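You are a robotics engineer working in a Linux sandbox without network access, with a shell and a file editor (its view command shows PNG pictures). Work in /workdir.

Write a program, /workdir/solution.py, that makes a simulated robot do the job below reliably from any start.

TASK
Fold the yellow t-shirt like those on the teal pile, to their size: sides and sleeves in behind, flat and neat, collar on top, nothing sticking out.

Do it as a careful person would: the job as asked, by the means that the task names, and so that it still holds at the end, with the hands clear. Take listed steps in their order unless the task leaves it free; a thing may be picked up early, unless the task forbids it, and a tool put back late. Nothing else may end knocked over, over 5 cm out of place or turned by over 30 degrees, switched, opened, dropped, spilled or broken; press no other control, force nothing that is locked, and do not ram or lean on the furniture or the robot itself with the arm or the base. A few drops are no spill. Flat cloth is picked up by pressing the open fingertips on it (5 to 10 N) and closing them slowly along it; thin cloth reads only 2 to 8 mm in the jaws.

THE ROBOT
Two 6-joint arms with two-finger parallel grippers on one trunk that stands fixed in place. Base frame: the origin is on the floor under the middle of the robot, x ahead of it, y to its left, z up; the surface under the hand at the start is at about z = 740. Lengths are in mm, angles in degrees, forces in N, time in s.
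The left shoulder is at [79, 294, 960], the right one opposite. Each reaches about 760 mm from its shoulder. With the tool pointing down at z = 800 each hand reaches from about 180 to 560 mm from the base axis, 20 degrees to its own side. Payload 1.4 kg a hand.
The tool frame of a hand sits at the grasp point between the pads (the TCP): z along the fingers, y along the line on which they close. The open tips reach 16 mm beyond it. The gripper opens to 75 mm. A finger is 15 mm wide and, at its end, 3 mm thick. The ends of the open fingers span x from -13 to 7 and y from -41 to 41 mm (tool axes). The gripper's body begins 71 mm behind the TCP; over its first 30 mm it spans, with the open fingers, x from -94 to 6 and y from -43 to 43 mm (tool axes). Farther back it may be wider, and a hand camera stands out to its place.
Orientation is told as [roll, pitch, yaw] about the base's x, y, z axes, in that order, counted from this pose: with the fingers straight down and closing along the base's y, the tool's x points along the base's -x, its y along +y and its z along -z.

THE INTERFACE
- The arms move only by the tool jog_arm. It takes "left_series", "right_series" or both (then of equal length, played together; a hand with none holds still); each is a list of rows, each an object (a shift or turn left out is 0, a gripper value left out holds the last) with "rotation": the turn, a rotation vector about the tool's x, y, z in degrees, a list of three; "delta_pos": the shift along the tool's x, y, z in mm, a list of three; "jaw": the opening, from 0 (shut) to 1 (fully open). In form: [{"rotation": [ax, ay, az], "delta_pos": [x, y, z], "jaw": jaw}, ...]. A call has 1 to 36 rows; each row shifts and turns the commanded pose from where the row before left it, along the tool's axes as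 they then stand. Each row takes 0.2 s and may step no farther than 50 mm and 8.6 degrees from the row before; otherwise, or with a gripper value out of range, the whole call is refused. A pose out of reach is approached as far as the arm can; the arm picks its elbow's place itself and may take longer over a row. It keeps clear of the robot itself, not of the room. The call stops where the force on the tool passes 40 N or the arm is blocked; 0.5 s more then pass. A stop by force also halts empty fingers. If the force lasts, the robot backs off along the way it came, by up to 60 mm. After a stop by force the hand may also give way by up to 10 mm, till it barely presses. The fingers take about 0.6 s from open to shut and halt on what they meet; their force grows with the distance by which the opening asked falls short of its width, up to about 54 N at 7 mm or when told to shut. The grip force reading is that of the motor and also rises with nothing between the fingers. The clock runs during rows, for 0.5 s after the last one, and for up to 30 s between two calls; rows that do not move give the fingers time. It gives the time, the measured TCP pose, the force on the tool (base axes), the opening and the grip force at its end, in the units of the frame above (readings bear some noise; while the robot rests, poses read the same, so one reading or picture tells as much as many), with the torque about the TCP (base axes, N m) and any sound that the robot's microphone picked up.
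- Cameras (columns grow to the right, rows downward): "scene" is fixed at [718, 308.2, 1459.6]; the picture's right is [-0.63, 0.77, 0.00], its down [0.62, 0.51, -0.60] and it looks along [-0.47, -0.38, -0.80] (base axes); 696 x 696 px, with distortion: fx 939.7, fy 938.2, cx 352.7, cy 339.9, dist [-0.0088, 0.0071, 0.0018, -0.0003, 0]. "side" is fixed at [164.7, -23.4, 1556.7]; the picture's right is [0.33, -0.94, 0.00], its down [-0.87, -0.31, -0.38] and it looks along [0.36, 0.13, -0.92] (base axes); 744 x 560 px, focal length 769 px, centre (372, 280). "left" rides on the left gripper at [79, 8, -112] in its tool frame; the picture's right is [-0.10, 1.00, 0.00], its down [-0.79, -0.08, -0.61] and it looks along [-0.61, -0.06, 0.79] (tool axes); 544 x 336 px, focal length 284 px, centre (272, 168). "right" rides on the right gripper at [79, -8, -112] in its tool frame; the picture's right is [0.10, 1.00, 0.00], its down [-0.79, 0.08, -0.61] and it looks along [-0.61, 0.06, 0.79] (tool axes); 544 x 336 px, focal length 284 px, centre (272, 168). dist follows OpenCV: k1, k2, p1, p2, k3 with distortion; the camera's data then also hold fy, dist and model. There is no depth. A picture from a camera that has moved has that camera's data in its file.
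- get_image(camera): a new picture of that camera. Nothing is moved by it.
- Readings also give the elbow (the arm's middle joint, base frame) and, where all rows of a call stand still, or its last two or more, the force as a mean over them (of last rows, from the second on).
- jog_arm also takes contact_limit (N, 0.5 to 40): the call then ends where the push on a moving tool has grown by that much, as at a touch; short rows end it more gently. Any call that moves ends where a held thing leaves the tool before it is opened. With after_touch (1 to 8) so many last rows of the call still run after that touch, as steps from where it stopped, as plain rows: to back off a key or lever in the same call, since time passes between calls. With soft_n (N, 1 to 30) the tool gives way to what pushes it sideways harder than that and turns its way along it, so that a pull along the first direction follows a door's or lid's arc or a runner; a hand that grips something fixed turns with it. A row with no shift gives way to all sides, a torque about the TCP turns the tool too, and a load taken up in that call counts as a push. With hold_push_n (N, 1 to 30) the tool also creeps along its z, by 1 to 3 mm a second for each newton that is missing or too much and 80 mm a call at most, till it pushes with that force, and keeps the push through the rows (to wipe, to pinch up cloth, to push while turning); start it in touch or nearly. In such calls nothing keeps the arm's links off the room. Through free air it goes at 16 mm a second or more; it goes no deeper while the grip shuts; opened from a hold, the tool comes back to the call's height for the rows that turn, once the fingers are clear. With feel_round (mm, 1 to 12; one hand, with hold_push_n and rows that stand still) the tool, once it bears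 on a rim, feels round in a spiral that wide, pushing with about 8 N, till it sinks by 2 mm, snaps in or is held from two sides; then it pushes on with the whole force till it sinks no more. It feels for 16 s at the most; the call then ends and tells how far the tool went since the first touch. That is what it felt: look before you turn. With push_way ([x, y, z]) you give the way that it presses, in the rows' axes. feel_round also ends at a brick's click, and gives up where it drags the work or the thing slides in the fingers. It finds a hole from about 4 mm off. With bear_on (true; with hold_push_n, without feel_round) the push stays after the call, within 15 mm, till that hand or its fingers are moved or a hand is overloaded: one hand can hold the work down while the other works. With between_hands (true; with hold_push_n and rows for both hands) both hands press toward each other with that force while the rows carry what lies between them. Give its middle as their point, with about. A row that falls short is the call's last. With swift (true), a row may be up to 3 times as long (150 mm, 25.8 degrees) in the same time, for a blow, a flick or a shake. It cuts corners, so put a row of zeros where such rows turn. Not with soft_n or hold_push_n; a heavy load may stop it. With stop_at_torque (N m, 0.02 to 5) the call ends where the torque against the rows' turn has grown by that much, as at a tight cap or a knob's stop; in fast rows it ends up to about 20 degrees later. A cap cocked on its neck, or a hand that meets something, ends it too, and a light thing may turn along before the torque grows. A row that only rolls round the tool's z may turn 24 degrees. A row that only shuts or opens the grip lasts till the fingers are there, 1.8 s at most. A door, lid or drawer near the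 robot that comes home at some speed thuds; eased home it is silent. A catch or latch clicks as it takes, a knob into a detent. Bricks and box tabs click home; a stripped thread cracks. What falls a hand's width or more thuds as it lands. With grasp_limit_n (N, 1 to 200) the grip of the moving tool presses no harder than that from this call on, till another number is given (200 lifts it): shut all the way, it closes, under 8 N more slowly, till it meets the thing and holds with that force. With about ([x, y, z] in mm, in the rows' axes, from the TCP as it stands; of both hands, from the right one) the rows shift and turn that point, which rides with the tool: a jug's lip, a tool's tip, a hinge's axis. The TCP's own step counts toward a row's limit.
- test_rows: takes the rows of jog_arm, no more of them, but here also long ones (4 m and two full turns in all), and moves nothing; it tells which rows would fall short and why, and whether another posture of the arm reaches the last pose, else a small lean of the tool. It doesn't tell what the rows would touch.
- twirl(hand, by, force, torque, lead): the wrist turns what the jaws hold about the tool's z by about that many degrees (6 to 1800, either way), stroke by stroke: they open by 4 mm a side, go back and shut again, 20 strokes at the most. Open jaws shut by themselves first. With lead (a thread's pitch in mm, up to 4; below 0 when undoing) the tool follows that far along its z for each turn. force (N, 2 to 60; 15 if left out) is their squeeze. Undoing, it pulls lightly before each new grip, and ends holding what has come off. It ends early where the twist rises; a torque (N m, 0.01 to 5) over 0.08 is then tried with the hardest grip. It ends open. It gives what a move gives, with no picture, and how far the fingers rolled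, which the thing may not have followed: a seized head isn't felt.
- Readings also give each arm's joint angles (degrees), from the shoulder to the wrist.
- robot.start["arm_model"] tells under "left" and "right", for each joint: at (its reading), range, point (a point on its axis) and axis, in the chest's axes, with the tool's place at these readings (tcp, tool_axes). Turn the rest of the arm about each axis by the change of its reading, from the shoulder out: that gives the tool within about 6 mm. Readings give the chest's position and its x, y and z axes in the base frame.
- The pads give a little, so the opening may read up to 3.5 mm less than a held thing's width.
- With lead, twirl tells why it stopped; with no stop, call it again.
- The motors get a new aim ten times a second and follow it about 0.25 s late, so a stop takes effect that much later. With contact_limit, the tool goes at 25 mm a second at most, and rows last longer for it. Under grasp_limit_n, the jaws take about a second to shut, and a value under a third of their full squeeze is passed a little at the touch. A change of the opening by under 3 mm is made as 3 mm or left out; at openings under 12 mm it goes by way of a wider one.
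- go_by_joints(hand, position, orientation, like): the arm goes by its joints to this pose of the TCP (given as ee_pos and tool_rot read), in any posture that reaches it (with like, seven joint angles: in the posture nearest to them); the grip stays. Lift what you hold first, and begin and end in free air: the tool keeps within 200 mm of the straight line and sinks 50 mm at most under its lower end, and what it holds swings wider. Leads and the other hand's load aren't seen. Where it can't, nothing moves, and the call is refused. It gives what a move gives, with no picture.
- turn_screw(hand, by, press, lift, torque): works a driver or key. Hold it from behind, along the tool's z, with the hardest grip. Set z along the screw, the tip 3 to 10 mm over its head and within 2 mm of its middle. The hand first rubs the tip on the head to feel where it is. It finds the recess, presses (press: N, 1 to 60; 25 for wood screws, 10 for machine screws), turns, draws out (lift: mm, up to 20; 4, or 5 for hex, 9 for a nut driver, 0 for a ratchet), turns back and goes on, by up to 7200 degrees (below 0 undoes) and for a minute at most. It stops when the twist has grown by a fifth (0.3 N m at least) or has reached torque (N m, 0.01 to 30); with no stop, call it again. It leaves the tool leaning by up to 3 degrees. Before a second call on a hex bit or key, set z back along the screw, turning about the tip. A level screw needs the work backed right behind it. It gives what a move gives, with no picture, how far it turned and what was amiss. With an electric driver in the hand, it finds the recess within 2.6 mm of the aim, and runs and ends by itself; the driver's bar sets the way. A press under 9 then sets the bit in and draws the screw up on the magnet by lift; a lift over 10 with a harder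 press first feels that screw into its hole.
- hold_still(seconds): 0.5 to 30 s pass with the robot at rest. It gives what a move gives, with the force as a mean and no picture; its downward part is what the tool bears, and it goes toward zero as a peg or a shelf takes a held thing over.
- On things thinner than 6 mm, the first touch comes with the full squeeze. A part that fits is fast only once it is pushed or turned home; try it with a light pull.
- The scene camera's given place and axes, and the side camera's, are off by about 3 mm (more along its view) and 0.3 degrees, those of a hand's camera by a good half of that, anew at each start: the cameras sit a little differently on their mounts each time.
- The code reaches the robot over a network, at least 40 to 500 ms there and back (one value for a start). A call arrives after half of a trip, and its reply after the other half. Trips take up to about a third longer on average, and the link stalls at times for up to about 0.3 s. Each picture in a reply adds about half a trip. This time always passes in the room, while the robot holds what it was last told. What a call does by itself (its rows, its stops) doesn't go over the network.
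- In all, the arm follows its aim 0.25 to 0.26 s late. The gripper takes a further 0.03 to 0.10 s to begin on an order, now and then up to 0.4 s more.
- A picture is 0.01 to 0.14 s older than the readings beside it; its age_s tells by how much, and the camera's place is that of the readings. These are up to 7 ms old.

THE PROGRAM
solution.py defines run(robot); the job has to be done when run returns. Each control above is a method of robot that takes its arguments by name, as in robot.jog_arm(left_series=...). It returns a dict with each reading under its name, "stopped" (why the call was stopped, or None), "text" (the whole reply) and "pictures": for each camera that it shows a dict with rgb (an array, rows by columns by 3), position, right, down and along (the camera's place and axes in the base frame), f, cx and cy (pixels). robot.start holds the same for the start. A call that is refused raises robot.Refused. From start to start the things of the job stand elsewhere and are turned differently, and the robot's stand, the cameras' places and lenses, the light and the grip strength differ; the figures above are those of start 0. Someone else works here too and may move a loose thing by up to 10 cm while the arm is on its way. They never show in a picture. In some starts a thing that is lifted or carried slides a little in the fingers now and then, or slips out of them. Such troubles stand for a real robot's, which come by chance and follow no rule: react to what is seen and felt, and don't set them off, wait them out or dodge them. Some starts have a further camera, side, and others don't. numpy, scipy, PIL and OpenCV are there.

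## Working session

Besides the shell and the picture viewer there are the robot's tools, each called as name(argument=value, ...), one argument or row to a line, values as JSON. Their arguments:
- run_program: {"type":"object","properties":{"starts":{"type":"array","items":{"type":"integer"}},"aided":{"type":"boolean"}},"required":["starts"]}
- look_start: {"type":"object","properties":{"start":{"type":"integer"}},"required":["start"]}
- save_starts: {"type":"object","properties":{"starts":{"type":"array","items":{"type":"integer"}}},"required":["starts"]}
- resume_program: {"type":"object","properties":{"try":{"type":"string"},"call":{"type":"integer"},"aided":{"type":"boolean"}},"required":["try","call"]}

Start 0 reads:
time: 0.0
left_ee_pos: [338.4, 204.6, 952.3]
left_tool_rot: [0.1, -0.2, 0.0]
left_wrist_force: [-0.5, 0.2, 0.3]
left_moment: [0.0, 0.0, -0.01]
left_gripper_width: 74.9
left_grip_force: 0.0
left_joint angles: [16.6, 14.1, 0.0, 95.0, 70.8, 90.2, 16.6]
left_elbow: [141.0, 276.1, 1216.1]
right_ee_pos: [311.2, -119.3, 952.4]
right_tool_rot: [0.5, -0.1, 0.1]
right_wrist_force: [0.0, 0.9, -0.2]
right_moment: [0.02, -0.03, 0.0]
right_gripper_width: 74.9
right_grip_force: 0.1
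right_joint angles: [31.3, 16.1, 0.0, 92.3, 71.2, 89.6, 31.2]
right_elbow: [139.9, -250.8, 1214.1]
chest position: [0.0, -0.2, 960.1]
chest axes: [[1.0, 0.0, 0.0], [0.0, 1.0, 0.0], [0.0, 0.0, 1.0]]
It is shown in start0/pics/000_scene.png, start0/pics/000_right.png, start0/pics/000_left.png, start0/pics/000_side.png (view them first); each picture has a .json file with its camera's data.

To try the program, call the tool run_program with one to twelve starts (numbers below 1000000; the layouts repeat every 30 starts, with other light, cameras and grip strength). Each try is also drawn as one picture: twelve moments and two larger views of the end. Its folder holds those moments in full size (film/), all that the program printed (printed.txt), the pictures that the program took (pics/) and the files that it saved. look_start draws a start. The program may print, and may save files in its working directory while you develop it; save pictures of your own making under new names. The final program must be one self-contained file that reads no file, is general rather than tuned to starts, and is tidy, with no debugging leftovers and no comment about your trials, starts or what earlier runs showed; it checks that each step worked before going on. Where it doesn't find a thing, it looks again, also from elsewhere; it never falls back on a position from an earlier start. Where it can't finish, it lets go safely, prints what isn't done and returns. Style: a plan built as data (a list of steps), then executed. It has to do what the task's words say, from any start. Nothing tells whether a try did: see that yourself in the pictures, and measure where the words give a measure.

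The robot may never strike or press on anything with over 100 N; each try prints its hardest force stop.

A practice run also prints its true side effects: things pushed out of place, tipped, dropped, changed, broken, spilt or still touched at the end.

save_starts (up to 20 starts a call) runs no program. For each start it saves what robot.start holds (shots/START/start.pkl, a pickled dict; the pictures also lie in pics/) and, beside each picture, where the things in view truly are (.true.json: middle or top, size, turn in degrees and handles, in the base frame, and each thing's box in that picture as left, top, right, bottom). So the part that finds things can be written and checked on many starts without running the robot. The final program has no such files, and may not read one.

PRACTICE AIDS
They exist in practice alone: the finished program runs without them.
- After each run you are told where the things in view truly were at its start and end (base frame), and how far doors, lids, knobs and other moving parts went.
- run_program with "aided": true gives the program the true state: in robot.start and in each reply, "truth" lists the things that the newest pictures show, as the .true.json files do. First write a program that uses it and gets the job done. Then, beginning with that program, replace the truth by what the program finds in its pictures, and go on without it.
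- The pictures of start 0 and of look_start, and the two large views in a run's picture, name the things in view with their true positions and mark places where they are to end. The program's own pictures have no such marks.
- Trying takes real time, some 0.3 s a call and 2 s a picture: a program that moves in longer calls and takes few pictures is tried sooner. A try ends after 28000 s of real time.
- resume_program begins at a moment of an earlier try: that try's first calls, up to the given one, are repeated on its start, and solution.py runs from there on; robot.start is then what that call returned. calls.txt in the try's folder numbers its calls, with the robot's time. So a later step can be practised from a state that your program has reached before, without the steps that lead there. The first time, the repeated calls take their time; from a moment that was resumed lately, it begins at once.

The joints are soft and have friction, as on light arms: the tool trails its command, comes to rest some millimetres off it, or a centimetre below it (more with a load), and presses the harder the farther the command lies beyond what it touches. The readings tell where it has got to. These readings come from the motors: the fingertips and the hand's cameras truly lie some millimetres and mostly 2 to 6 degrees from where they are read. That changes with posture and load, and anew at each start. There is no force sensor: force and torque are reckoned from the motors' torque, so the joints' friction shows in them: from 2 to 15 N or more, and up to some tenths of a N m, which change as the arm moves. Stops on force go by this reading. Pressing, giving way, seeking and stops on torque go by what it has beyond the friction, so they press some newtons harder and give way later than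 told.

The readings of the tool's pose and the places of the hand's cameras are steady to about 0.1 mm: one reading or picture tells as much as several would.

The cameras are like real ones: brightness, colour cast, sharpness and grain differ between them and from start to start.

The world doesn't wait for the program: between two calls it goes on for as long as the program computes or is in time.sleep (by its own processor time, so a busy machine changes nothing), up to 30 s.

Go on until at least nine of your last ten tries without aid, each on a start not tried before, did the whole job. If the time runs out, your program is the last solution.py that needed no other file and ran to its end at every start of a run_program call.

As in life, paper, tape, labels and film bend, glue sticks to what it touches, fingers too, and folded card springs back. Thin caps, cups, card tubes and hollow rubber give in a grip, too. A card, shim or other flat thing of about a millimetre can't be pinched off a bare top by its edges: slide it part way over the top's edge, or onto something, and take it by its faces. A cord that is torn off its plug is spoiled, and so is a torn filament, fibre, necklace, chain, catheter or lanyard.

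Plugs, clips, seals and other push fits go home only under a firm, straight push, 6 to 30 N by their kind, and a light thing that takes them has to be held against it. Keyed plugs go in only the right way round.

```bash
cd /workdir; ls -laR . | head -50; cat start0/pics/*.json; nproc; free -g; python3 -V
```

```text
.:
total 16
drwxr-xr-x  4 agent agent 4096 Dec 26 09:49 .
drwxr-xr-x 22 root  root  4096 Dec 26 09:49 ..
drwxr-xr-x  2 agent agent 4096 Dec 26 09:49 pics
drwxr-xr-x  3 agent agent 4096 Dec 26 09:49 start0

./pics:
total 8
drwxr-xr-x 2 agent agent 4096 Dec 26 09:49 .
drwxr-xr-x 4 agent agent 4096 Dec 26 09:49 ..

./start0:
total 12
drwxr-xr-x 3 agent agent 4096 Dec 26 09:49 .
drwxr-xr-x 4 agent agent 4096 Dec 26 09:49 ..
drwxr-xr-x 2 agent agent 4096 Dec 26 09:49 pics

./start0/pics:
total 1788
drwxr-xr-x 2 agent agent   4096 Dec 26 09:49 .
drwxr-xr-x 3 agent agent   4096 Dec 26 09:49 ..
-rw-r--r-- 1 agent agent    196 Jan  1  1970 000_left.json
-rw-r--r-- 1 agent agent 273857 Jan  1  1970 000_left.png
-rw-r--r-- 1 agent agent    193 Jan  1  1970 000_right.json
-rw-r--r-- 1 agent agent 244664 Jan  1  1970 000_right.png
-rw-r--r-- 1 agent agent    274 Jan  1  1970 000_scene.json
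-rw-r--r-- 1 agent agent 723964 Jan  1  1970 000_scene.png
-rw-r--r-- 1 agent agent    196 Jan  1  1970 000_side.json
-rw-r--r-- 1 agent agent 558370 Jan  1  1970 000_side.png
{"position": [259.0, 211.3, 1064.8], "right": [0.0972, 0.9953, 0.0017], "down": [0.7853, -0.0778, 0.6142], "along": [0.6115, -0.0584, -0.7891], "f": 284.1, "cx": 272.0, "cy": 168.0, "age_s": 0.11}{"position": [232.0, -128.2, 1065.4], "right": [-0.0997, 0.995, 0.0084], "down": [0.7867, 0.0737, 0.613], "along": [0.6093, 0.0677, -0.79], "f": 284.1, "cx": 272.0, "cy": 168.0, "age_s": 0.089}{"position": [718.0, 308.2, 1459.6], "right": [-0.6331, 0.7741, 0.0], "down": [0.6182, 0.5056, -0.6018], "along": [-0.4659, -0.381, -0.7986], "f": 939.7, "cx": 352.7, "cy": 339.9, "fy": 938.2, "dist": [-0.0088, 0.0071, 0.0018, -0.0003, 0], "model": "radial", "age_s": 0.113}{"position": [164.7, -23.4, 1556.7], "right": [0.3331, -0.9429, 0.0], "down": [-0.8707, -0.3076, -0.3838], "along": [0.3619, 0.1278, -0.9234], "f": 769.3, "cx": 372.0, "cy": 280.0, "age_s": 0.102}2
               total        used        free      shared  buff/cache   available
Mem:               3           0           3           0           0           3
Swap:              0           0           0
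Python 3.13.15
```

View /workdir/start0/pics/000_scene.png

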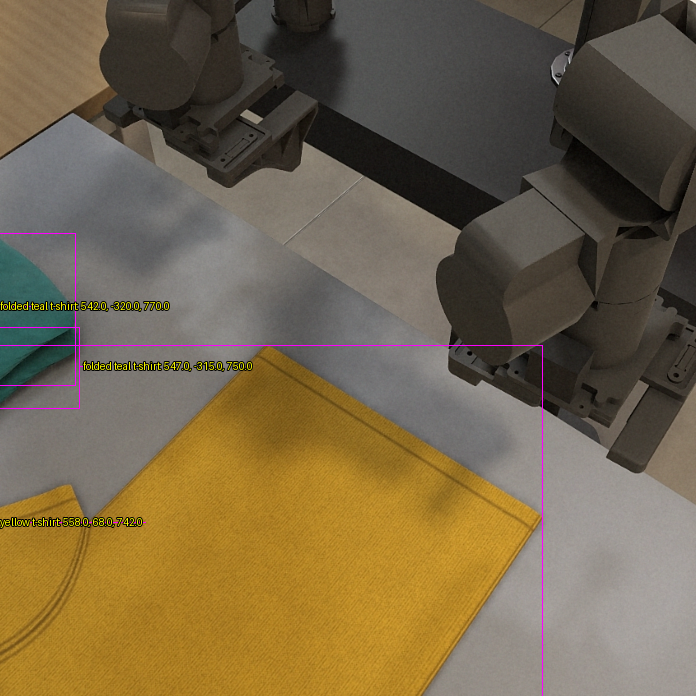

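View /workdir/start0/pics/000_side.png

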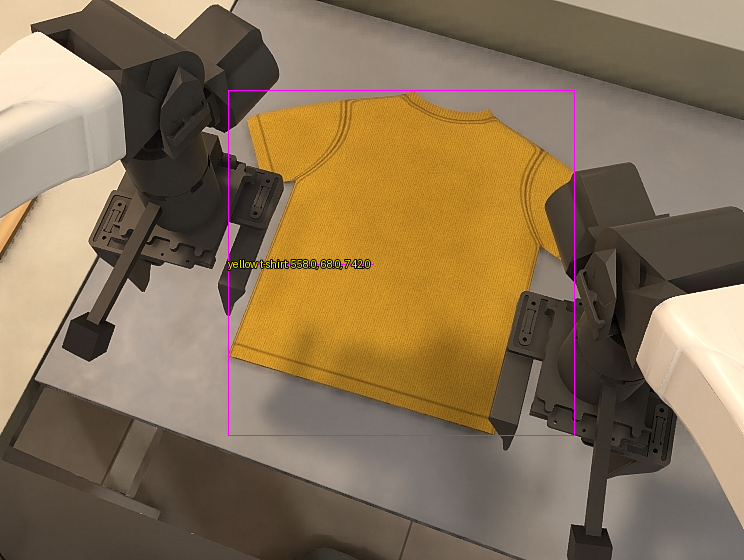

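View /workdir/start0/pics/000_left.png

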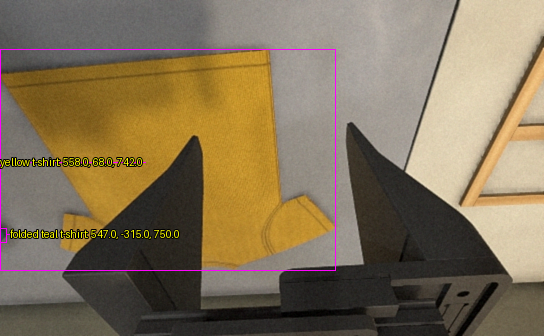

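View /workdir/start0/pics/000_right.png

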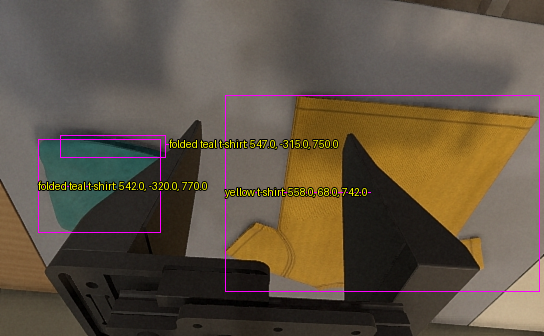

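save_starts(
  starts=[0,1,2,3,4,5,6,7,8,9,10,11,12,13,14,15,16,17,18,19],
)

```text
shots/0: start.pkl, pics/000_scene.true.json, pics/000_right.true.json, pics/000_left.true.json, pics/000_side.true.json
shots/1: start.pkl, pics/000_scene.true.json, pics/000_right.true.json, pics/000_left.true.json, pics/000_side.true.json
shots/2: start.pkl, pics/000_scene.true.json, pics/000_right.true.json, pics/000_left.true.json, pics/000_side.true.json
shots/3: start.pkl, pics/000_scene.true.json, pics/000_right.true.json, pics/000_left.true.json, pics/000_side.true.json
shots/4: start.pkl, pics/000_scene.true.json, pics/000_right.true.json, pics/000_left.true.json, pics/000_side.true.json
shots/5: start.pkl, pics/000_scene.true.json, pics/000_right.true.json, pics/000_left.true.json, pics/000_side.true.json
shots/6: start.pkl, pics/000_scene.true.json, pics/000_right.true.json, pics/000_left.true.json, pics/000_side.true.json
shots/7: start.pkl, pics/000_scene.true.json, pics/000_right.true.json, pics/000_left.true.json, pics/000_side.true.json
shots/8: start.pkl, pics/000_scene.true.json, pics/000_right.true.json, pics/000_left.true.json, pics/000_side.true.json
shots/9: start.pkl, pics/000_scene.true.json, pics/000_right.true.json, pics/000_left.true.json, pics/000_side.true.json
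shots/10: start.pkl, pics/000_scene.true.json, pics/000_right.true.json, pics/000_left.true.json, pics/000_side.true.json
shots/11: start.pkl, pics/000_scene.true.json, pics/000_right.true.json, pics/000_left.true.json, pics/000_side.true.json
shots/12: start.pkl, pics/000_scene.true.json, pics/000_right.true.json, pics/000_left.true.json, pics/000_side.true.json
shots/13: start.pkl, pics/000_scene.true.json, pics/000_right.true.json, pics/000_left.true.json, pics/000_side.true.json
shots/14: start.pkl, pics/000_scene.true.json, pics/000_right.true.json, pics/000_left.true.json, pics/000_side.true.json
shots/15: start.pkl, pics/000_scene.true.json, pics/000_right.true.json, pics/000_left.true.json, pics/000_side.true.json
shots/16: start.pkl, pics/000_scene.true.json, pics/000_right.true.json, pics/000_left.true.json, pics/000_side.true.json
shots/17: start.pkl, pics/000_scene.true.json, pics/000_right.true.json, pics/000_left.true.json, pics/000_side.true.json
shots/18: start.pkl, pics/000_scene.true.json, pics/000_right.true.json, pics/000_left.true.json, pics/000_side.true.json
shots/19: start.pkl, pics/000_scene.true.json, pics/000_right.true.json, pics/000_left.true.json, pics/000_side.true.json
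```

look_start(
  start=1,
)

```text
time: 0.0
left_ee_pos: [318.7, 102.8, 952.6]
left_tool_rot: [-0.2, -0.3, -0.1]
left_wrist_force: [-0.1, -0.3, -0.7]
left_moment: [0.0, -0.02, 0.03]
left_gripper_width: 75.1
left_grip_force: 0.1
left_joint angles: [33.1, 19.5, 0.0, 87.9, 72.3, 90.0, 33.0]
left_elbow: [151.1, 240.9, 1208.9]
right_ee_pos: [360.1, -161.7, 951.9]
right_tool_rot: [0.3, -0.1, 0.0]
right_wrist_force: [-0.7, -0.2, 0.5]
right_moment: [0.02, 0.0, 0.0]
right_gripper_width: 75.1
right_grip_force: 0.1
right_joint angles: [21.7, 21.8, 0.0, 84.8, 73.2, 89.7, 21.7]
right_elbow: [170.0, -256.2, 1204.9]
chest position: [0.2, 0.1, 960.0]
chest axes: [[1.0, 0.0, 0.0], [0.0, 1.0, 0.0], [0.0, 0.0, 1.0]]
pictures: runs/002_start1/pics/000_scene.png, runs/002_start1/pics/000_right.png, runs/002_start1/pics/000_left.png, runs/002_start1/pics/000_side.png
```

save_starts(
  starts=[20,21,22,23,24,25,26,27,28,29],
)

```text
shots/20: start.pkl, pics/000_scene.true.json, pics/000_right.true.json, pics/000_left.true.json, pics/000_side.true.json
shots/21: start.pkl, pics/000_scene.true.json, pics/000_right.true.json, pics/000_left.true.json, pics/000_side.true.json
shots/22: start.pkl, pics/000_scene.true.json, pics/000_right.true.json, pics/000_left.true.json, pics/000_side.true.json
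shots/23: start.pkl, pics/000_scene.true.json, pics/000_right.true.json, pics/000_left.true.json, pics/000_side.true.json
shots/24: start.pkl, pics/000_scene.true.json, pics/000_right.true.json, pics/000_left.true.json, pics/000_side.true.json
shots/25: start.pkl, pics/000_scene.true.json, pics/000_right.true.json, pics/000_left.true.json, pics/000_side.true.json
shots/26: start.pkl, pics/000_scene.true.json, pics/000_right.true.json, pics/000_left.true.json, pics/000_side.true.json
shots/27: start.pkl, pics/000_scene.true.json, pics/000_right.true.json, pics/000_left.true.json, pics/000_side.true.json
shots/28: start.pkl, pics/000_scene.true.json, pics/000_right.true.json, pics/000_left.true.json, pics/000_side.true.json
shots/29: start.pkl, pics/000_scene.true.json, pics/000_right.true.json, pics/000_left.true.json, pics/000_side.true.json
```

```bash
cd /workdir; ls shots/0 shots/0/pics; cat shots/0/pics/000_scene.true.json; echo; python3 -c "
import pickle,pprint
s=pickle.load(open('shots/0/start.pkl','rb'))
for k,v in s.items():
    if k=='pictures':
        for c,p in v.items(): print(c,{a:(b if a!='rgb' else b.shape) for a,b in p.items()})
    else: print(k, pprint.pformat(v,width=200))
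"; pip list 2>/dev/null
```

```text
shots/0:
pics
start.pkl

shots/0/pics:
000_left.json
000_left.png
000_left.true.json
000_right.json
000_right.png
000_right.true.json
000_scene.json
000_scene.png
000_scene.true.json
000_side.json
000_side.png
000_side.true.json
{"time_s": 0.0, "things": [{"name": "yellow t-shirt", "centre": [558.0, 68.0, 742.0], "corners": [[346.0, 209.0, 742.0], [360.0, -92.0, 742.0], [670.0, -157.0, 743.0], [648.0, 303.0, 743.0]], "top_z": 748.0, "own_corners": [[360.0, -92.0, 742.0], [346.0, 209.0, 742.0], [648.0, 303.0, 743.0], [670.0, -157.0, 743.0]], "lies_open": 1.0, "neck": [738.0, 77.0, 742.0], "box": [-6, 345, 542, 699]}, {"name": "folded teal t-shirt", "centre": [542.0, -320.0, 770.0], "size": [180.0, 199.0, 20.0], "yaw": -96.0, "tilt": 0, "foot_top_z": [760.0, 781.0], "box": [-6, 233, 75, 385]}, {"name": "folded teal t-shirt", "centre": [547.0, -315.0, 750.0], "size": [180.0, 199.0, 20.0], "yaw": -98.0, "tilt": 0, "foot_top_z": [737.0, 762.0], "box": [-6, 327, 79, 408]}]}
stopped None
text ('time: 0.0\n'
 'left_ee_pos: [338.4, 204.6, 952.3]\n'
 'left_tool_rot: [0.1, -0.2, 0.0]\n'
 'left_wrist_force: [-0.5, 0.2, 0.3]\n'
 'left_moment: [0.0, 0.0, -0.01]\n'
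 'left_gripper_width: 74.9\n'
 'left_grip_force: 0.0\n'
 'left_joint angles: [16.6, 14.1, 0.0, 95.0, 70.8, 90.2, 16.6]\n'
 'left_elbow: [141.0, 276.1, 1216.1]\n'
 'right_ee_pos: [311.2, -119.3, 952.4]\n'
 'right_tool_rot: [0.5, -0.1, 0.1]\n'
 'right_wrist_force: [0.0, 0.9, -0.2]\n'
 'right_moment: [0.02, -0.03, 0.0]\n'
 'right_gripper_width: 74.9\n'
 'right_grip_force: 0.1\n'
 'right_joint angles: [31.3, 16.1, 0.0, 92.3, 71.2, 89.6, 31.2]\n'
 'right_elbow: [139.9, -250.8, 1214.1]\n'
 'chest position: [0.0, -0.2, 960.1]\n'
 'chest axes: [[1.0, 0.0, 0.0], [0.0, 1.0, 0.0], [0.0, 0.0, 1.0]]')
time 0.0
left_ee_pos [338.4, 204.6, 952.3]
left_tool_rot [0.1, -0.2, 0.0]
left_wrist_force [-0.5, 0.2, 0.3]
left_moment [0.0, 0.0, -0.01]
left_gripper_width 74.9
left_grip_force 0.0
left_joint angles [16.6, 14.1, 0.0, 95.0, 70.8, 90.2, 16.6]
left_elbow [141.0, 276.1, 1216.1]
right_ee_pos [311.2, -119.3, 952.4]
right_tool_rot [0.5, -0.1, 0.1]
right_wrist_force [0.0, 0.9, -0.2]
right_moment [0.02, -0.03, 0.0]
right_gripper_width 74.9
right_grip_force 0.1
right_joint angles [31.3, 16.1, 0.0, 92.3, 71.2, 89.6, 31.2]
right_elbow [139.9, -250.8, 1214.1]
chest position [0.0, -0.2, 960.1]
chest axes [[1.0, 0.0, 0.0], [0.0, 1.0, 0.0], [0.0, 0.0, 1.0]]
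scene {'position': array([ 718. ,  308.2, 1459.6]), 'right': array([-0.6331,  0.7741,  0.    ]), 'down': array([ 0.6182,  0.5056, -0.6018]), 'along': array([-0.4659, -0.381 , -0.7986]), 'f': 939.7, 'cx': 352.7, 'cy': 339.9, 'fy': 938.2, 'dist': array([-0.0088,  0.0071,  0.0018, -0.0003,  0.    ]), 'model': 'radial', 'age_s': 0.113, 'rgb': (696, 696, 3)}
right {'position': array([ 232. , -128.2, 1065.4]), 'right': array([-0.0997,  0.995 ,  0.0084]), 'down': array([0.7867, 0.0737, 0.613 ]), 'along': array([ 0.6093,  0.0677, -0.79  ]), 'f': 284.1, 'cx': 272.0, 'cy': 168.0, 'age_s': 0.089, 'rgb': (336, 544, 3)}
left {'position': array([ 259. ,  211.3, 1064.8]), 'right': array([0.0972, 0.9953, 0.0017]), 'down': array([ 0.7853, -0.0778,  0.6142]), 'along': array([ 0.6115, -0.0584, -0.7891]), 'f': 284.1, 'cx': 272.0, 'cy': 168.0, 'age_s': 0.11, 'rgb': (336, 544, 3)}
side {'position': array([ 164.7,  -23.4, 1556.7]), 'right': array([ 0.3331, -0.9429,  0.    ]), 'down': array([-0.8707, -0.3076, -0.3838]), 'along': array([ 0.3619,  0.1278, -0.9234]), 'f': 769.3, 'cx': 372.0, 'cy': 280.0, 'age_s': 0.102, 'rgb': (560, 744, 3)}
arm_model {'left': {'at': [16.6, 14.09, 0.0, 94.96, 70.76, 90.16, 16.57],
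          'axis': [[0.0, 0.0, -1.0], [0.2857, 0.9583, 0.0], [0.0, 0.0, 0.0], [0.2857, 0.9583, 0.0], [0.2857, 0.9583, 0.0], [0.9583, -0.2857, 0.0033], [-0.004, -0.0017, 1.0]],
          'point': [[60.0, 300.0, -40.9], [79.2, 294.3, 0.0], [79.2, 294.3, 0.0], [140.8, 275.9, 256.1], [381.4, 204.1, 232.8], [419.5, 192.8, 158.9], [381.8, 204.1, 123.5]],
          'range': [[-148.0, 173.0], [-88.0, 118.0], [0.0, 0.0], [2.0, 175.0], [-88.0, 88.0], [2.0, 178.0], [-118.0, 118.0]],
          'slides': [False, False, False, False, False, False, False],
          'tcp': [338.4, 204.4, -7.7],
          'tool_axes': [[-1.0, 0.0006, -0.004], [0.0006, 1.0, 0.0017], [0.004, 0.0017, -1.0]]},
 'right': {'at': [31.27, 16.15, 0.0, 92.3, 71.22, 89.62, 31.19],
           'axis': [[0.0, 0.0, 1.0], [-0.5191, 0.8547, 0.0], [0.0, 0.0, 0.0], [-0.5191, 0.8547, 0.0], [-0.5191, 0.8547, 0.0], [-0.8547, -0.5191, -0.0058], [0.0015, 0.0087, -1.0]],
           'point': [[60.0, -300.0, -40.9], [77.1, -289.6, 0.0], [77.1, -289.6, 0.0], [139.8, -251.5, 253.6], [354.7, -121.0, 233.0], [388.9, -100.3, 159.2], [355.1, -120.5, 123.7]],
           'range': [[-148.0, 173.0], [-88.0, 118.0], [0.0, 0.0], [2.0, 175.0], [-88.0, 88.0], [2.0, 178.0], [-118.0, 118.0]],
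           'slides': [False, False, False, False, False, False, False],
           'tcp': [311.3, -119.4, -7.4],
           'tool_axes': [[-1.0, -0.0014, -0.0015], [-0.0014, 1.0, 0.0087], [0.0015, 0.0087, -1.0]]}}
```

```bash
cd /workdir; python3 -c "
import pickle,json,glob,numpy as np
for i in range(30):
    s=pickle.load(open(f'shots/{i}/start.pkl','rb'))
    th={}
    for f in glob.glob(f'shots/{i}/pics/*.true.json'):
        for t in json.load(open(f))['things']:
            th[(t['name'],tuple(t['centre']))]=t
    print(i,list(s['pictures']), s['pictures']['scene']['position'], s['pictures'].get('side',{}).get('position'), s['left_ee_pos'], s['right_ee_pos'], s['chest position'])
    for k,t in th.items():
        print('    ',{a:b for a,b in t.items() if a not in('box','corners','lies_open','tilt')})
"; python3 -c "import cv2,scipy,numpy,PIL;print(cv2.__version__,scipy.__version__,numpy.__version__)"; python3 -c "import matplotlib" ; python3 -c "import mujoco"
```

```text
0 ['scene', 'right', 'left', 'side'] [ 718.   308.2 1459.6] [ 164.7  -23.4 1556.7] [338.4, 204.6, 952.3] [311.2, -119.3, 952.4] [0.0, -0.2, 960.1]
     {'name': 'yellow t-shirt', 'centre': [558.0, 68.0, 742.0], 'top_z': 748.0, 'own_corners': [[360.0, -92.0, 742.0], [346.0, 209.0, 742.0], [648.0, 303.0, 743.0], [670.0, -157.0, 743.0]], 'neck': [738.0, 77.0, 742.0]}
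     {'name': 'folded teal t-shirt', 'centre': [542.0, -320.0, 770.0], 'size': [180.0, 199.0, 20.0], 'yaw': -96.0, 'foot_top_z': [760.0, 781.0]}
     {'name': 'folded teal t-shirt', 'centre': [547.0, -315.0, 750.0], 'size': [180.0, 199.0, 20.0], 'yaw': -98.0, 'foot_top_z': [737.0, 762.0]}
1 ['scene', 'right', 'left', 'side'] [ 589.6  338.9 1439.8] [ 167.2 -121.3 1568. ] [318.7, 102.8, 952.6] [360.1, -161.7, 951.9] [0.2, 0.1, 960.0]
     {'name': 'yellow t-shirt', 'centre': [504.0, -11.0, 742.0], 'top_z': 748.0, 'own_corners': [[283.0, -137.0, 742.0], [317.0, 162.0, 742.0], [630.0, 207.0, 743.0], [578.0, -251.0, 743.0]], 'neck': [683.0, -31.0, 742.0]}
     {'name': 'folded teal t-shirt', 'centre': [386.0, -440.0, 770.0], 'size': [180.0, 199.0, 20.0], 'yaw': -95.0, 'foot_top_z': [760.0, 781.0]}
     {'name': 'folded teal t-shirt', 'centre': [392.0, -436.0, 750.0], 'size': [180.0, 199.0, 20.0], 'yaw': -97.0, 'foot_top_z': [737.0, 762.0]}
     {'name': 'glazed lid', 'centre': [414.0, 495.0, 758.0], 'size': [267.0, 179.0, 36.0], 'yaw': 0.0, 'foot_top_z': [740.0, 776.0]}
2 ['scene', 'right', 'left', 'side'] [ 443.4 -480.9 1438.5] [ 132.1 -148.1 1931.5] [270.4, 36.1, 953.1] [282.2, -178.2, 1022.7] [-0.1, 0.1, 959.9]
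     {'name': 'yellow t-shirt', 'centre': [457.0, -52.0, 742.0], 'top_z': 748.0, 'own_corners': [[321.0, -267.0, 742.0], [212.0, 14.0, 742.0], [468.0, 199.0, 743.0], [635.0, -230.0, 743.0]], 'neck': [625.0, 13.0, 742.0]}
     {'name': 'folded teal t-shirt', 'centre': [322.0, -465.0, 770.0], 'size': [180.0, 199.0, 20.0], 'yaw': -76.0, 'foot_top_z': [760.0, 781.0]}
     {'name': 'folded teal t-shirt', 'centre': [326.0, -455.0, 750.0], 'size': [180.0, 199.0, 20.0], 'yaw': -78.0, 'foot_top_z': [737.0, 762.0]}
3 ['scene', 'right', 'left', 'side'] [ 601.   495.4 1277.8] [ 2.4490e+02 -1.0000e-01  1.5986e+03] [313.7, 110.4, 952.3] [358.8, -162.7, 952.1] [-0.0, 0.0, 960.0]
     {'name': 'yellow t-shirt', 'centre': [483.0, 50.0, 742.0], 'top_z': 748.0, 'own_corners': [[256.0, -64.0, 742.0], [306.0, 233.0, 742.0], [621.0, 260.0, 743.0], [544.0, -194.0, 743.0]], 'neck': [660.0, 20.0, 742.0]}
     {'name': 'folded teal t-shirt', 'centre': [452.0, -371.0, 770.0], 'size': [180.0, 199.0, 20.0], 'yaw': -110.0, 'foot_top_z': [760.0, 781.0]}
     {'name': 'folded teal t-shirt', 'centre': [455.0, -369.0, 750.0], 'size': [180.0, 199.0, 20.0], 'yaw': -112.0, 'foot_top_z': [737.0, 762.0]}
4 ['scene', 'right', 'left', 'side'] [ 372.9 -500.  1321.5] [ 548.1  182.3 1531.3] [353.4, 174.7, 952.2] [310.9, -115.3, 993.6] [0.0, 0.0, 960.0]
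     {'name': 'yellow t-shirt', 'centre': [465.0, 48.0, 742.0], 'top_z': 748.0, 'own_corners': [[239.0, -68.0, 742.0], [286.0, 229.0, 742.0], [601.0, 260.0, 743.0], [528.0, -195.0, 743.0]], 'neck': [643.0, 20.0, 742.0]}
     {'name': 'folded teal t-shirt', 'centre': [443.0, -389.0, 770.0], 'size': [180.0, 199.0, 20.0], 'yaw': -97.0, 'foot_top_z': [760.0, 781.0]}
     {'name': 'folded teal t-shirt', 'centre': [448.0, -384.0, 750.0], 'size': [180.0, 199.0, 20.0], 'yaw': -99.0, 'foot_top_z': [737.0, 762.0]}
     {'name': 'glazed lid', 'centre': [414.0, 545.0, 758.0], 'size': [267.0, 179.0, 36.0], 'yaw': 0.0, 'foot_top_z': [740.0, 776.0]}
5 ['scene', 'right', 'left', 'side'] [ 363.1  381.  1394.6] [ 414.6 -227.6 1563.3] [270.1, 44.7, 952.4] [325.5, -224.0, 981.4] [-0.0, 0.0, 960.0]
     {'name': 'yellow t-shirt', 'centre': [453.0, -45.0, 742.0], 'top_z': 748.0, 'own_corners': [[255.0, -205.0, 742.0], [241.0, 96.0, 742.0], [543.0, 190.0, 743.0], [565.0, -270.0, 743.0]], 'neck': [633.0, -36.0, 742.0]}
     {'name': 'folded teal t-shirt', 'centre': [414.0, -486.0, 770.0], 'size': [180.0, 199.0, 20.0], 'yaw': -65.0, 'foot_top_z': [760.0, 781.0]}
     {'name': 'folded teal t-shirt', 'centre': [416.0, -476.0, 750.0], 'size': [180.0, 199.0, 20.0], 'yaw': -68.0, 'foot_top_z': [737.0, 762.0]}
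6 ['scene', 'right', 'left', 'side'] [ 265.1 -398.4 1397.6] [  -5.5   45.4 1866.1] [281.9, 180.3, 1000.6] [266.1, -67.3, 990.9] [-0.0, 0.0, 960.2]
     {'name': 'yellow t-shirt', 'centre': [494.0, 130.0, 742.0], 'top_z': 748.0, 'own_corners': [[294.0, -27.0, 742.0], [284.0, 274.0, 742.0], [587.0, 364.0, 743.0], [602.0, -97.0, 743.0]], 'neck': [674.0, 136.0, 742.0]}
     {'name': 'folded teal t-shirt', 'centre': [409.0, -300.0, 770.0], 'size': [180.0, 199.0, 20.0], 'yaw': -93.0, 'foot_top_z': [760.0, 781.0]}
     {'name': 'folded teal t-shirt', 'centre': [415.0, -296.0, 750.0], 'size': [180.0, 199.0, 20.0], 'yaw': -95.0, 'foot_top_z': [737.0, 762.0]}
7 ['scene', 'right', 'left', 'side'] [  38.   580.7 1372.1] [ 136.2  -10.6 1579.6] [284.1, 275.7, 1009.0] [269.4, -46.1, 1002.4] [0.2, 0.1, 960.1]
     {'name': 'yellow t-shirt', 'centre': [426.0, 105.0, 742.0], 'top_z': 748.0, 'own_corners': [[222.0, -47.0, 742.0], [220.0, 254.0, 742.0], [525.0, 336.0, 743.0], [528.0, -124.0, 743.0]], 'neck': [606.0, 107.0, 742.0]}
     {'name': 'folded teal t-shirt', 'centre': [375.0, -294.0, 770.0], 'size': [180.0, 199.0, 20.0], 'yaw': -100.0, 'foot_top_z': [760.0, 781.0]}
     {'name': 'folded teal t-shirt', 'centre': [379.0, -290.0, 750.0], 'size': [180.0, 199.0, 20.0], 'yaw': -103.0, 'foot_top_z': [737.0, 762.0]}
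8 ['scene', 'right', 'left', 'side'] [ 579.9  482.6 1284.1] [  60.4 -106.8 1564. ] [304.7, 137.9, 985.3] [351.7, -178.7, 952.0] [-0.1, -0.1, 960.2]
     {'name': 'yellow t-shirt', 'centre': [436.0, 58.0, 742.0], 'top_z': 748.0, 'own_corners': [[205.0, -49.0, 742.0], [264.0, 246.0, 742.0], [580.0, 264.0, 743.0], [490.0, -188.0, 743.0]], 'neck': [612.0, 23.0, 742.0]}
     {'name': 'folded teal t-shirt', 'centre': [315.0, -343.0, 770.0], 'size': [180.0, 199.0, 20.0], 'yaw': -113.0, 'foot_top_z': [760.0, 781.0]}
     {'name': 'folded teal t-shirt', 'centre': [318.0, -341.0, 750.0], 'size': [180.0, 199.0, 20.0], 'yaw': -115.0, 'foot_top_z': [737.0, 762.0]}
9 ['scene', 'right', 'left', 'side'] [ -15.8  528.4 1337.8] [ 415.1  -64.6 1540.7] [363.8, 280.6, 951.5] [267.5, -56.2, 1004.4] [0.0, 0.1, 960.1]
     {'name': 'yellow t-shirt', 'centre': [395.0, 121.0, 742.0], 'top_z': 748.0, 'own_corners': [[187.0, -26.0, 742.0], [192.0, 275.0, 742.0], [500.0, 350.0, 743.0], [492.0, -111.0, 743.0]], 'neck': [575.0, 118.0, 742.0]}
     {'name': 'folded teal t-shirt', 'centre': [312.0, -290.0, 770.0], 'size': [180.0, 199.0, 20.0], 'yaw': -84.0, 'foot_top_z': [760.0, 781.0]}
     {'name': 'folded teal t-shirt', 'centre': [318.0, -282.0, 750.0], 'size': [180.0, 199.0, 20.0], 'yaw': -87.0, 'foot_top_z': [737.0, 762.0]}
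     {'name': 'glazed lid', 'centre': [364.0, 645.0, 758.0], 'size': [267.0, 179.0, 36.0], 'yaw': 0.0, 'foot_top_z': [740.0, 776.0]}
10 ['scene', 'right', 'left', 'side'] [ 649.9 -535.5 1278.4] [ 201.7  -43.7 1582.7] [319.1, 99.0, 975.7] [342.4, -195.9, 952.1] [-0.1, -0.1, 960.2]
     {'name': 'yellow t-shirt', 'centre': [504.0, -48.0, 742.0], 'top_z': 748.0, 'own_corners': [[300.0, -200.0, 742.0], [298.0, 102.0, 742.0], [604.0, 183.0, 743.0], [606.0, -278.0, 743.0]], 'neck': [684.0, -47.0, 742.0]}
     {'name': 'folded teal t-shirt', 'centre': [452.0, -461.0, 770.0], 'size': [180.0, 199.0, 20.0], 'yaw': -88.0, 'foot_top_z': [760.0, 781.0]}
     {'name': 'folded teal t-shirt', 'centre': [458.0, -456.0, 750.0], 'size': [180.0, 199.0, 20.0], 'yaw': -91.0, 'foot_top_z': [737.0, 762.0]}
11 ['scene', 'right', 'left', 'side'] [ 106.6 -587.6 1261.2] [ 214.3  -64.9 1592.7] [312.1, 116.8, 952.3] [344.5, -188.4, 952.3] [0.1, 0.1, 960.0]
     {'name': 'yellow t-shirt', 'centre': [452.0, -12.0, 742.0], 'top_z': 748.0, 'own_corners': [[291.0, -209.0, 742.0], [216.0, 83.0, 742.0], [492.0, 236.0, 743.0], [607.0, -210.0, 743.0]], 'neck': [626.0, 33.0, 742.0]}
     {'name': 'folded teal t-shirt', 'centre': [364.0, -448.0, 770.0], 'size': [180.0, 199.0, 20.0], 'yaw': -86.0, 'foot_top_z': [760.0, 781.0]}
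     {'name': 'folded teal t-shirt', 'centre': [370.0, -442.0, 750.0], 'size': [180.0, 199.0, 20.0], 'yaw': -89.0, 'foot_top_z': [737.0, 762.0]}
     {'name': 'glazed lid', 'centre': [364.0, 495.0, 758.0], 'size': [267.0, 179.0, 36.0], 'yaw': 0.0, 'foot_top_z': [740.0, 776.0]}
12 ['scene', 'right', 'left', 'side'] [ 562.1 -357.9 1460.4] [ 214.2  -47.6 1939.9] [312.8, 115.5, 980.7] [354.1, -173.9, 952.3] [0.1, -0.0, 959.9]
     {'name': 'yellow t-shirt', 'centre': [458.0, 43.0, 742.0], 'top_z': 748.0, 'own_corners': [[253.0, -108.0, 742.0], [252.0, 193.0, 742.0], [558.0, 274.0, 743.0], [560.0, -187.0, 743.0]], 'neck': [638.0, 44.0, 742.0]}
     {'name': 'folded teal t-shirt', 'centre': [454.0, -393.0, 770.0], 'size': [180.0, 199.0, 20.0], 'yaw': -81.0, 'foot_top_z': [760.0, 781.0]}
     {'name': 'folded teal t-shirt', 'centre': [459.0, -384.0, 750.0], 'size': [180.0, 199.0, 20.0], 'yaw': -83.0, 'foot_top_z': [737.0, 762.0]}
13 ['scene', 'right', 'left', 'side'] [ 588.2 -493.2 1333.5] [ 218.   -23.1 1591.9] [313.2, 113.8, 952.3] [307.8, -129.0, 952.5] [-0.2, 0.0, 960.0]
     {'name': 'yellow t-shirt', 'centre': [494.0, 53.0, 742.0], 'top_z': 748.0, 'own_corners': [[296.0, -106.0, 742.0], [282.0, 194.0, 742.0], [584.0, 288.0, 743.0], [605.0, -172.0, 743.0]], 'neck': [674.0, 62.0, 742.0]}
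     {'name': 'folded teal t-shirt', 'centre': [360.0, -417.0, 770.0], 'size': [180.0, 199.0, 20.0], 'yaw': -93.0, 'foot_top_z': [760.0, 781.0]}
     {'name': 'folded teal t-shirt', 'centre': [365.0, -412.0, 750.0], 'size': [180.0, 199.0, 20.0], 'yaw': -95.0, 'foot_top_z': [737.0, 762.0]}
14 ['scene', 'right', 'left', 'side'] [ 556.7  497.2 1282.2] [ 134.3   67.  1578.9] [307.4, 133.9, 993.8] [359.4, -162.1, 952.1] [-0.1, 0.1, 960.0]
     {'name': 'yellow t-shirt', 'centre': [430.0, 53.0, 742.0], 'top_z': 748.0, 'own_corners': [[211.0, -78.0, 742.0], [240.0, 222.0, 742.0], [552.0, 272.0, 743.0], [508.0, -186.0, 743.0]], 'neck': [609.0, 35.0, 742.0]}
     {'name': 'folded teal t-shirt', 'centre': [324.0, -381.0, 770.0], 'size': [180.0, 199.0, 20.0], 'yaw': -103.0, 'foot_top_z': [760.0, 781.0]}
     {'name': 'folded teal t-shirt', 'centre': [328.0, -377.0, 750.0], 'size': [180.0, 199.0, 20.0], 'yaw': -105.0, 'foot_top_z': [737.0, 762.0]}
15 ['scene', 'right', 'left', 'side'] [ 571.8  601.9 1243.7] [ 223.5  185.8 1572.3] [333.3, 211.3, 951.6] [326.0, -72.5, 952.1] [-0.1, -0.0, 960.0]
     {'name': 'yellow t-shirt', 'centre': [457.0, 123.0, 742.0], 'top_z': 748.0, 'own_corners': [[230.0, 7.0, 742.0], [278.0, 305.0, 742.0], [593.0, 335.0, 743.0], [520.0, -120.0, 743.0]], 'neck': [634.0, 95.0, 742.0]}
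     {'name': 'folded teal t-shirt', 'centre': [413.0, -344.0, 770.0], 'size': [180.0, 199.0, 20.0], 'yaw': -94.0, 'foot_top_z': [760.0, 781.0]}
     {'name': 'folded teal t-shirt', 'centre': [419.0, -339.0, 750.0], 'size': [180.0, 199.0, 20.0], 'yaw': -97.0, 'foot_top_z': [737.0, 762.0]}
     {'name': 'glazed lid', 'centre': [414.0, 595.0, 758.0], 'size': [267.0, 179.0, 36.0], 'yaw': 0.0, 'foot_top_z': [740.0, 776.0]}
16 ['scene', 'right', 'left', 'side'] [ 543.5 -428.8 1333.1] [ 355.   115.5 1588.7] [311.0, 239.9, 984.6] [323.2, -84.2, 952.0] [-0.1, -0.0, 960.0]
     {'name': 'yellow t-shirt', 'centre': [525.0, 110.0, 742.0], 'top_z': 748.0, 'own_corners': [[329.0, -52.0, 742.0], [311.0, 249.0, 742.0], [612.0, 346.0, 743.0], [639.0, -113.0, 743.0]], 'neck': [705.0, 121.0, 742.0]}
     {'name': 'folded teal t-shirt', 'centre': [537.0, -263.0, 770.0], 'size': [180.0, 199.0, 20.0], 'yaw': -93.0, 'foot_top_z': [760.0, 781.0]}
     {'name': 'folded teal t-shirt', 'centre': [542.0, -258.0, 750.0], 'size': [180.0, 199.0, 20.0], 'yaw': -95.0, 'foot_top_z': [737.0, 762.0]}
17 ['scene', 'right', 'left', 'side'] [ 514.  -585.9 1250.5] [  92.  -111.7 1542.5] [309.2, 116.6, 976.2] [302.7, -139.4, 1007.0] [0.1, 0.0, 960.1]
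     {'name': 'yellow t-shirt', 'centre': [505.0, 2.0, 742.0], 'top_z': 748.0, 'own_corners': [[335.0, -188.0, 742.0], [273.0, 107.0, 742.0], [556.0, 248.0, 743.0], [651.0, -202.0, 743.0]], 'neck': [681.0, 39.0, 742.0]}
     {'name': 'folded teal t-shirt', 'centre': [395.0, -397.0, 770.0], 'size': [180.0, 199.0, 20.0], 'yaw': -92.0, 'foot_top_z': [760.0, 781.0]}
     {'name': 'folded teal t-shirt', 'centre': [401.0, -393.0, 750.0], 'size': [180.0, 199.0, 20.0], 'yaw': -95.0, 'foot_top_z': [737.0, 762.0]}
18 ['scene', 'right', 'left', 'side'] [ 660.7 -297.  1461.1] [ -11.9  -25.3 1877. ] [271.5, 34.2, 952.9] [329.7, -214.5, 952.0] [-0.0, 0.0, 960.0]
     {'name': 'yellow t-shirt', 'centre': [466.0, -55.0, 742.0], 'top_z': 748.0, 'own_corners': [[280.0, -229.0, 742.0], [244.0, 70.0, 742.0], [539.0, 185.0, 743.0], [593.0, -272.0, 743.0]], 'neck': [645.0, -34.0, 742.0]}
     {'name': 'folded teal t-shirt', 'centre': [428.0, -516.0, 770.0], 'size': [180.0, 199.0, 20.0], 'yaw': -89.0, 'foot_top_z': [760.0, 781.0]}
     {'name': 'folded teal t-shirt', 'centre': [434.0, -511.0, 750.0], 'size': [180.0, 199.0, 20.0], 'yaw': -92.0, 'foot_top_z': [737.0, 762.0]}
19 ['scene', 'right', 'left', 'side'] [ 625.8  290.6 1458.8] [  23.    41.6 1901.1] [299.9, 254.9, 951.6] [267.8, -54.8, 951.7] [-0.0, 0.0, 960.0]
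     {'name': 'yellow t-shirt', 'centre': [415.0, 134.0, 742.0], 'top_z': 748.0, 'own_corners': [[258.0, -65.0, 742.0], [178.0, 225.0, 742.0], [452.0, 383.0, 743.0], [574.0, -61.0, 743.0]], 'neck': [589.0, 182.0, 742.0]}
     {'name': 'folded teal t-shirt', 'centre': [314.0, -244.0, 770.0], 'size': [180.0, 199.0, 20.0], 'yaw': -96.0, 'foot_top_z': [760.0, 781.0]}
     {'name': 'folded teal t-shirt', 'centre': [320.0, -239.0, 750.0], 'size': [180.0, 199.0, 20.0], 'yaw': -98.0, 'foot_top_z': [737.0, 762.0]}
     {'name': 'glazed lid', 'centre': [364.0, 645.0, 758.0], 'size': [267.0, 179.0, 36.0], 'yaw': 0.0, 'foot_top_z': [740.0, 776.0]}
20 ['scene', 'right', 'left', 'side'] [ 513.3  242.5 1452.3] [ 140.3 -224.  1568.3] [271.9, 31.7, 952.7] [316.7, -235.2, 952.3] [0.2, -0.1, 959.9]
     {'name': 'yellow t-shirt', 'centre': [419.0, -42.0, 742.0], 'top_z': 748.0, 'own_corners': [[192.0, -156.0, 742.0], [242.0, 141.0, 742.0], [557.0, 168.0, 743.0], [480.0, -286.0, 743.0]], 'neck': [596.0, -72.0, 742.0]}
     {'name': 'folded teal t-shirt', 'centre': [307.0, -435.0, 770.0], 'size': [180.0, 199.0, 20.0], 'yaw': -91.0, 'foot_top_z': [760.0, 781.0]}
     {'name': 'folded teal t-shirt', 'centre': [313.0, -430.0, 750.0], 'size': [180.0, 199.0, 20.0], 'yaw': -93.0, 'foot_top_z': [737.0, 762.0]}
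21 ['scene', 'right', 'left', 'side'] [ -36.7 -517.5 1272.5] [ 548.3   64.  1541.6] [322.3, 88.6, 952.7] [372.4, -232.7, 952.0] [0.1, -0.1, 960.0]
     {'name': 'yellow t-shirt', 'centre': [463.0, -10.0, 742.0], 'top_z': 748.0, 'own_corners': [[296.0, -202.0, 742.0], [229.0, 91.0, 742.0], [510.0, 237.0, 743.0], [612.0, -212.0, 743.0]], 'neck': [638.0, 30.0, 742.0]}
     {'name': 'folded teal t-shirt', 'centre': [433.0, -443.0, 770.0], 'size': [180.0, 199.0, 20.0], 'yaw': -102.0, 'foot_top_z': [760.0, 781.0]}
     {'name': 'folded teal t-shirt', 'centre': [437.0, -440.0, 750.0], 'size': [180.0, 199.0, 20.0], 'yaw': -105.0, 'foot_top_z': [737.0, 762.0]}
22 ['scene', 'right', 'left', 'side'] [ 292.7 -512.  1258.1] [ 314.9    4.4 1581.8] [348.6, 184.4, 952.5] [265.3, -61.2, 991.8] [-0.0, 0.1, 960.1]
     {'name': 'yellow t-shirt', 'centre': [510.0, 91.0, 742.0], 'top_z': 748.0, 'own_corners': [[332.0, -91.0, 742.0], [283.0, 206.0, 742.0], [572.0, 335.0, 743.0], [647.0, -120.0, 743.0]], 'neck': [687.0, 120.0, 742.0]}
     {'name': 'folded teal t-shirt', 'centre': [412.0, -283.0, 770.0], 'size': [180.0, 199.0, 20.0], 'yaw': -84.0, 'foot_top_z': [760.0, 781.0]}
     {'name': 'folded teal t-shirt', 'centre': [418.0, -275.0, 750.0], 'size': [180.0, 199.0, 20.0], 'yaw': -87.0, 'foot_top_z': [737.0, 762.0]}
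23 ['scene', 'right', 'left', 'side'] [ 159.7 -585.3 1297.5] [ 246.5   37.  1571.4] [324.3, 83.6, 952.4] [325.0, -223.7, 1011.0] [-0.0, 0.1, 959.9]
     {'name': 'yellow t-shirt', 'centre': [454.0, -43.0, 742.0], 'top_z': 748.0, 'own_corners': [[248.0, -192.0, 742.0], [250.0, 109.0, 742.0], [556.0, 186.0, 743.0], [553.0, -274.0, 743.0]], 'neck': [634.0, -44.0, 742.0]}
     {'name': 'folded teal t-shirt', 'centre': [365.0, -473.0, 770.0], 'size': [180.0, 199.0, 20.0], 'yaw': -104.0, 'foot_top_z': [760.0, 781.0]}
     {'name': 'folded teal t-shirt', 'centre': [369.0, -470.0, 750.0], 'size': [180.0, 199.0, 20.0], 'yaw': -106.0, 'foot_top_z': [737.0, 762.0]}
     {'name': 'glazed lid', 'centre': [414.0, 445.0, 758.0], 'size': [267.0, 179.0, 36.0], 'yaw': 0.0, 'foot_top_z': [740.0, 776.0]}
24 ['scene', 'right', 'left', 'side'] [ 599.7  465.4 1302. ] [ 225.4    9.5 1586.5] [298.0, 149.6, 1019.0] [316.5, -105.9, 952.4] [-0.1, 0.1, 959.8]
     {'name': 'yellow t-shirt', 'centre': [421.0, 31.0, 742.0], 'top_z': 748.0, 'own_corners': [[186.0, -68.0, 742.0], [256.0, 225.0, 742.0], [572.0, 231.0, 743.0], [466.0, -216.0, 743.0]], 'neck': [596.0, -11.0, 742.0]}
     {'name': 'folded teal t-shirt', 'centre': [399.0, -373.0, 770.0], 'size': [180.0, 199.0, 20.0], 'yaw': -111.0, 'foot_top_z': [760.0, 781.0]}
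     {'name': 'folded teal t-shirt', 'centre': [402.0, -370.0, 750.0], 'size': [180.0, 199.0, 20.0], 'yaw': -113.0, 'foot_top_z': [737.0, 762.0]}
25 ['scene', 'right', 'left', 'side'] [ 500.2  348.9 1392.2] [  82.1 -161.  1568.9] [268.3, 50.6, 952.8] [324.7, -225.7, 1006.5] [-0.2, 0.0, 960.0]
     {'name': 'yellow t-shirt', 'centre': [410.0, -4.0, 742.0], 'top_z': 748.0, 'own_corners': [[182.0, -117.0, 742.0], [234.0, 180.0, 742.0], [549.0, 205.0, 743.0], [469.0, -248.0, 743.0]], 'neck': [587.0, -35.0, 742.0]}
     {'name': 'folded teal t-shirt', 'centre': [364.0, -428.0, 770.0], 'size': [180.0, 199.0, 20.0], 'yaw': -73.0, 'foot_top_z': [760.0, 781.0]}
     {'name': 'folded teal t-shirt', 'centre': [368.0, -418.0, 750.0], 'size': [180.0, 199.0, 20.0], 'yaw': -75.0, 'foot_top_z': [737.0, 762.0]}
26 ['scene', 'right', 'left', 'side'] [ -70.4  328.2 1463.9] [  28.5 -131.8 1895.9] [314.6, 237.3, 952.5] [326.3, -72.1, 951.9] [0.1, -0.1, 960.3]
     {'name': 'yellow t-shirt', 'centre': [382.0, 85.0, 742.0], 'top_z': 748.0, 'own_corners': [[189.0, -81.0, 742.0], [166.0, 219.0, 742.0], [465.0, 322.0, 743.0], [500.0, -137.0, 743.0]], 'neck': [561.0, 98.0, 742.0]}
     {'name': 'folded teal t-shirt', 'centre': [329.0, -318.0, 770.0], 'size': [180.0, 199.0, 20.0], 'yaw': -100.0, 'foot_top_z': [760.0, 781.0]}
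     {'name': 'folded teal t-shirt', 'centre': [333.0, -314.0, 750.0], 'size': [180.0, 199.0, 20.0], 'yaw': -102.0, 'foot_top_z': [737.0, 762.0]}
     {'name': 'glazed lid', 'centre': [314.0, 595.0, 758.0], 'size': [267.0, 179.0, 36.0], 'yaw': 0.0, 'foot_top_z': [740.0, 776.0]}
27 ['scene', 'right', 'left', 'side'] [ 659.8  310.8 1432.4] [  73.8  152.7 1528.7] [335.4, 208.8, 951.8] [325.3, -76.1, 952.3] [0.1, -0.1, 959.9]
     {'name': 'yellow t-shirt', 'centre': [451.0, 85.0, 742.0], 'top_z': 748.0, 'own_corners': [[233.0, -47.0, 742.0], [260.0, 253.0, 742.0], [572.0, 305.0, 743.0], [531.0, -154.0, 743.0]], 'neck': [630.0, 69.0, 742.0]}
     {'name': 'folded teal t-shirt', 'centre': [459.0, -367.0, 770.0], 'size': [180.0, 199.0, 20.0], 'yaw': -89.0, 'foot_top_z': [760.0, 781.0]}
     {'name': 'folded teal t-shirt', 'centre': [465.0, -362.0, 750.0], 'size': [180.0, 199.0, 20.0], 'yaw': -92.0, 'foot_top_z': [737.0, 762.0]}
     {'name': 'glazed lid', 'centre': [414.0, 595.0, 758.0], 'size': [267.0, 179.0, 36.0], 'yaw': 0.0, 'foot_top_z': [740.0, 776.0]}
28 ['scene', 'right', 'left', 'side'] [ 500.7  571.7 1287.9] [  33.2  -49.8 1900.4] [302.0, 141.8, 1014.2] [323.8, -79.5, 952.2] [-0.1, 0.0, 960.0]
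     {'name': 'yellow t-shirt', 'centre': [470.0, 96.0, 742.0], 'top_z': 748.0, 'own_corners': [[289.0, -83.0, 742.0], [245.0, 215.0, 742.0], [537.0, 338.0, 743.0], [603.0, -118.0, 743.0]], 'neck': [648.0, 122.0, 742.0]}
     {'name': 'folded teal t-shirt', 'centre': [428.0, -348.0, 770.0], 'size': [180.0, 199.0, 20.0], 'yaw': -78.0, 'foot_top_z': [760.0, 781.0]}
     {'name': 'folded teal t-shirt', 'centre': [432.0, -338.0, 750.0], 'size': [180.0, 199.0, 20.0], 'yaw': -80.0, 'foot_top_z': [737.0, 762.0]}
29 ['scene', 'right', 'left', 'side'] [ 373.1 -640.2 1620.2] [ 108.7  158.3 1548.2] [310.1, 242.1, 951.6] [270.3, -39.2, 951.8] [-0.0, -0.0, 959.8]
     {'name': 'yellow t-shirt', 'centre': [463.0, 146.0, 742.0], 'top_z': 748.0, 'own_corners': [[290.0, -41.0, 742.0], [233.0, 255.0, 742.0], [518.0, 391.0, 743.0], [606.0, -61.0, 743.0]], 'neck': [639.0, 180.0, 742.0]}
     {'name': 'folded teal t-shirt', 'centre': [378.0, -245.0, 770.0], 'size': [180.0, 199.0, 20.0], 'yaw': -85.0, 'foot_top_z': [760.0, 781.0]}
     {'name': 'folded teal t-shirt', 'centre': [384.0, -238.0, 750.0], 'size': [180.0, 199.0, 20.0], 'yaw': -88.0, 'foot_top_z': [737.0, 762.0]}
4.12.0 1.16.1 2.3.5Traceback (most recent call last):
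  File "<string>", line 1, in <module>
    import matplotlib
ModuleNotFoundError: No module named 'matplotlib'
```

```bash
cd /workdir; mkdir -p view; cat > montage.py <<'E'
import pickle,numpy as np,cv2,sys
def m(cam,ids,out,w=400,cols=5):
    ims=[]
    for i in ids:
        s=pickle.load(open(f'shots/{i}/start.pkl','rb'))
        if cam not in s['pictures']: continue
        im=s['pictures'][cam]['rgb'][:,:,::-1].copy()
        sc=w/max(im.shape[:2]); im=cv2.resize(im,None,fx=sc,fy=sc,interpolation=cv2.INTER_AREA)
        c=np.zeros((w,w,3),np.uint8); c[:im.shape[0],:im.shape[1]]=im[:w,:w]
        cv2.putText(c,str(i),(5,25),0,0.8,(255,0,255),2); ims.append(c)
    while len(ims)%cols: ims.append(np.zeros((w,w,3),np.uint8))
    cv2.imwrite(out,np.vstack([np.hstack(ims[i:i+cols]) for i in range(0,len(ims),cols)]))
m('scene',range(30),'view/scene.png',300,6)
m('side',range(30),'view/side.png',360,5)
E
python3 montage.py
```

```text
(no output)
```

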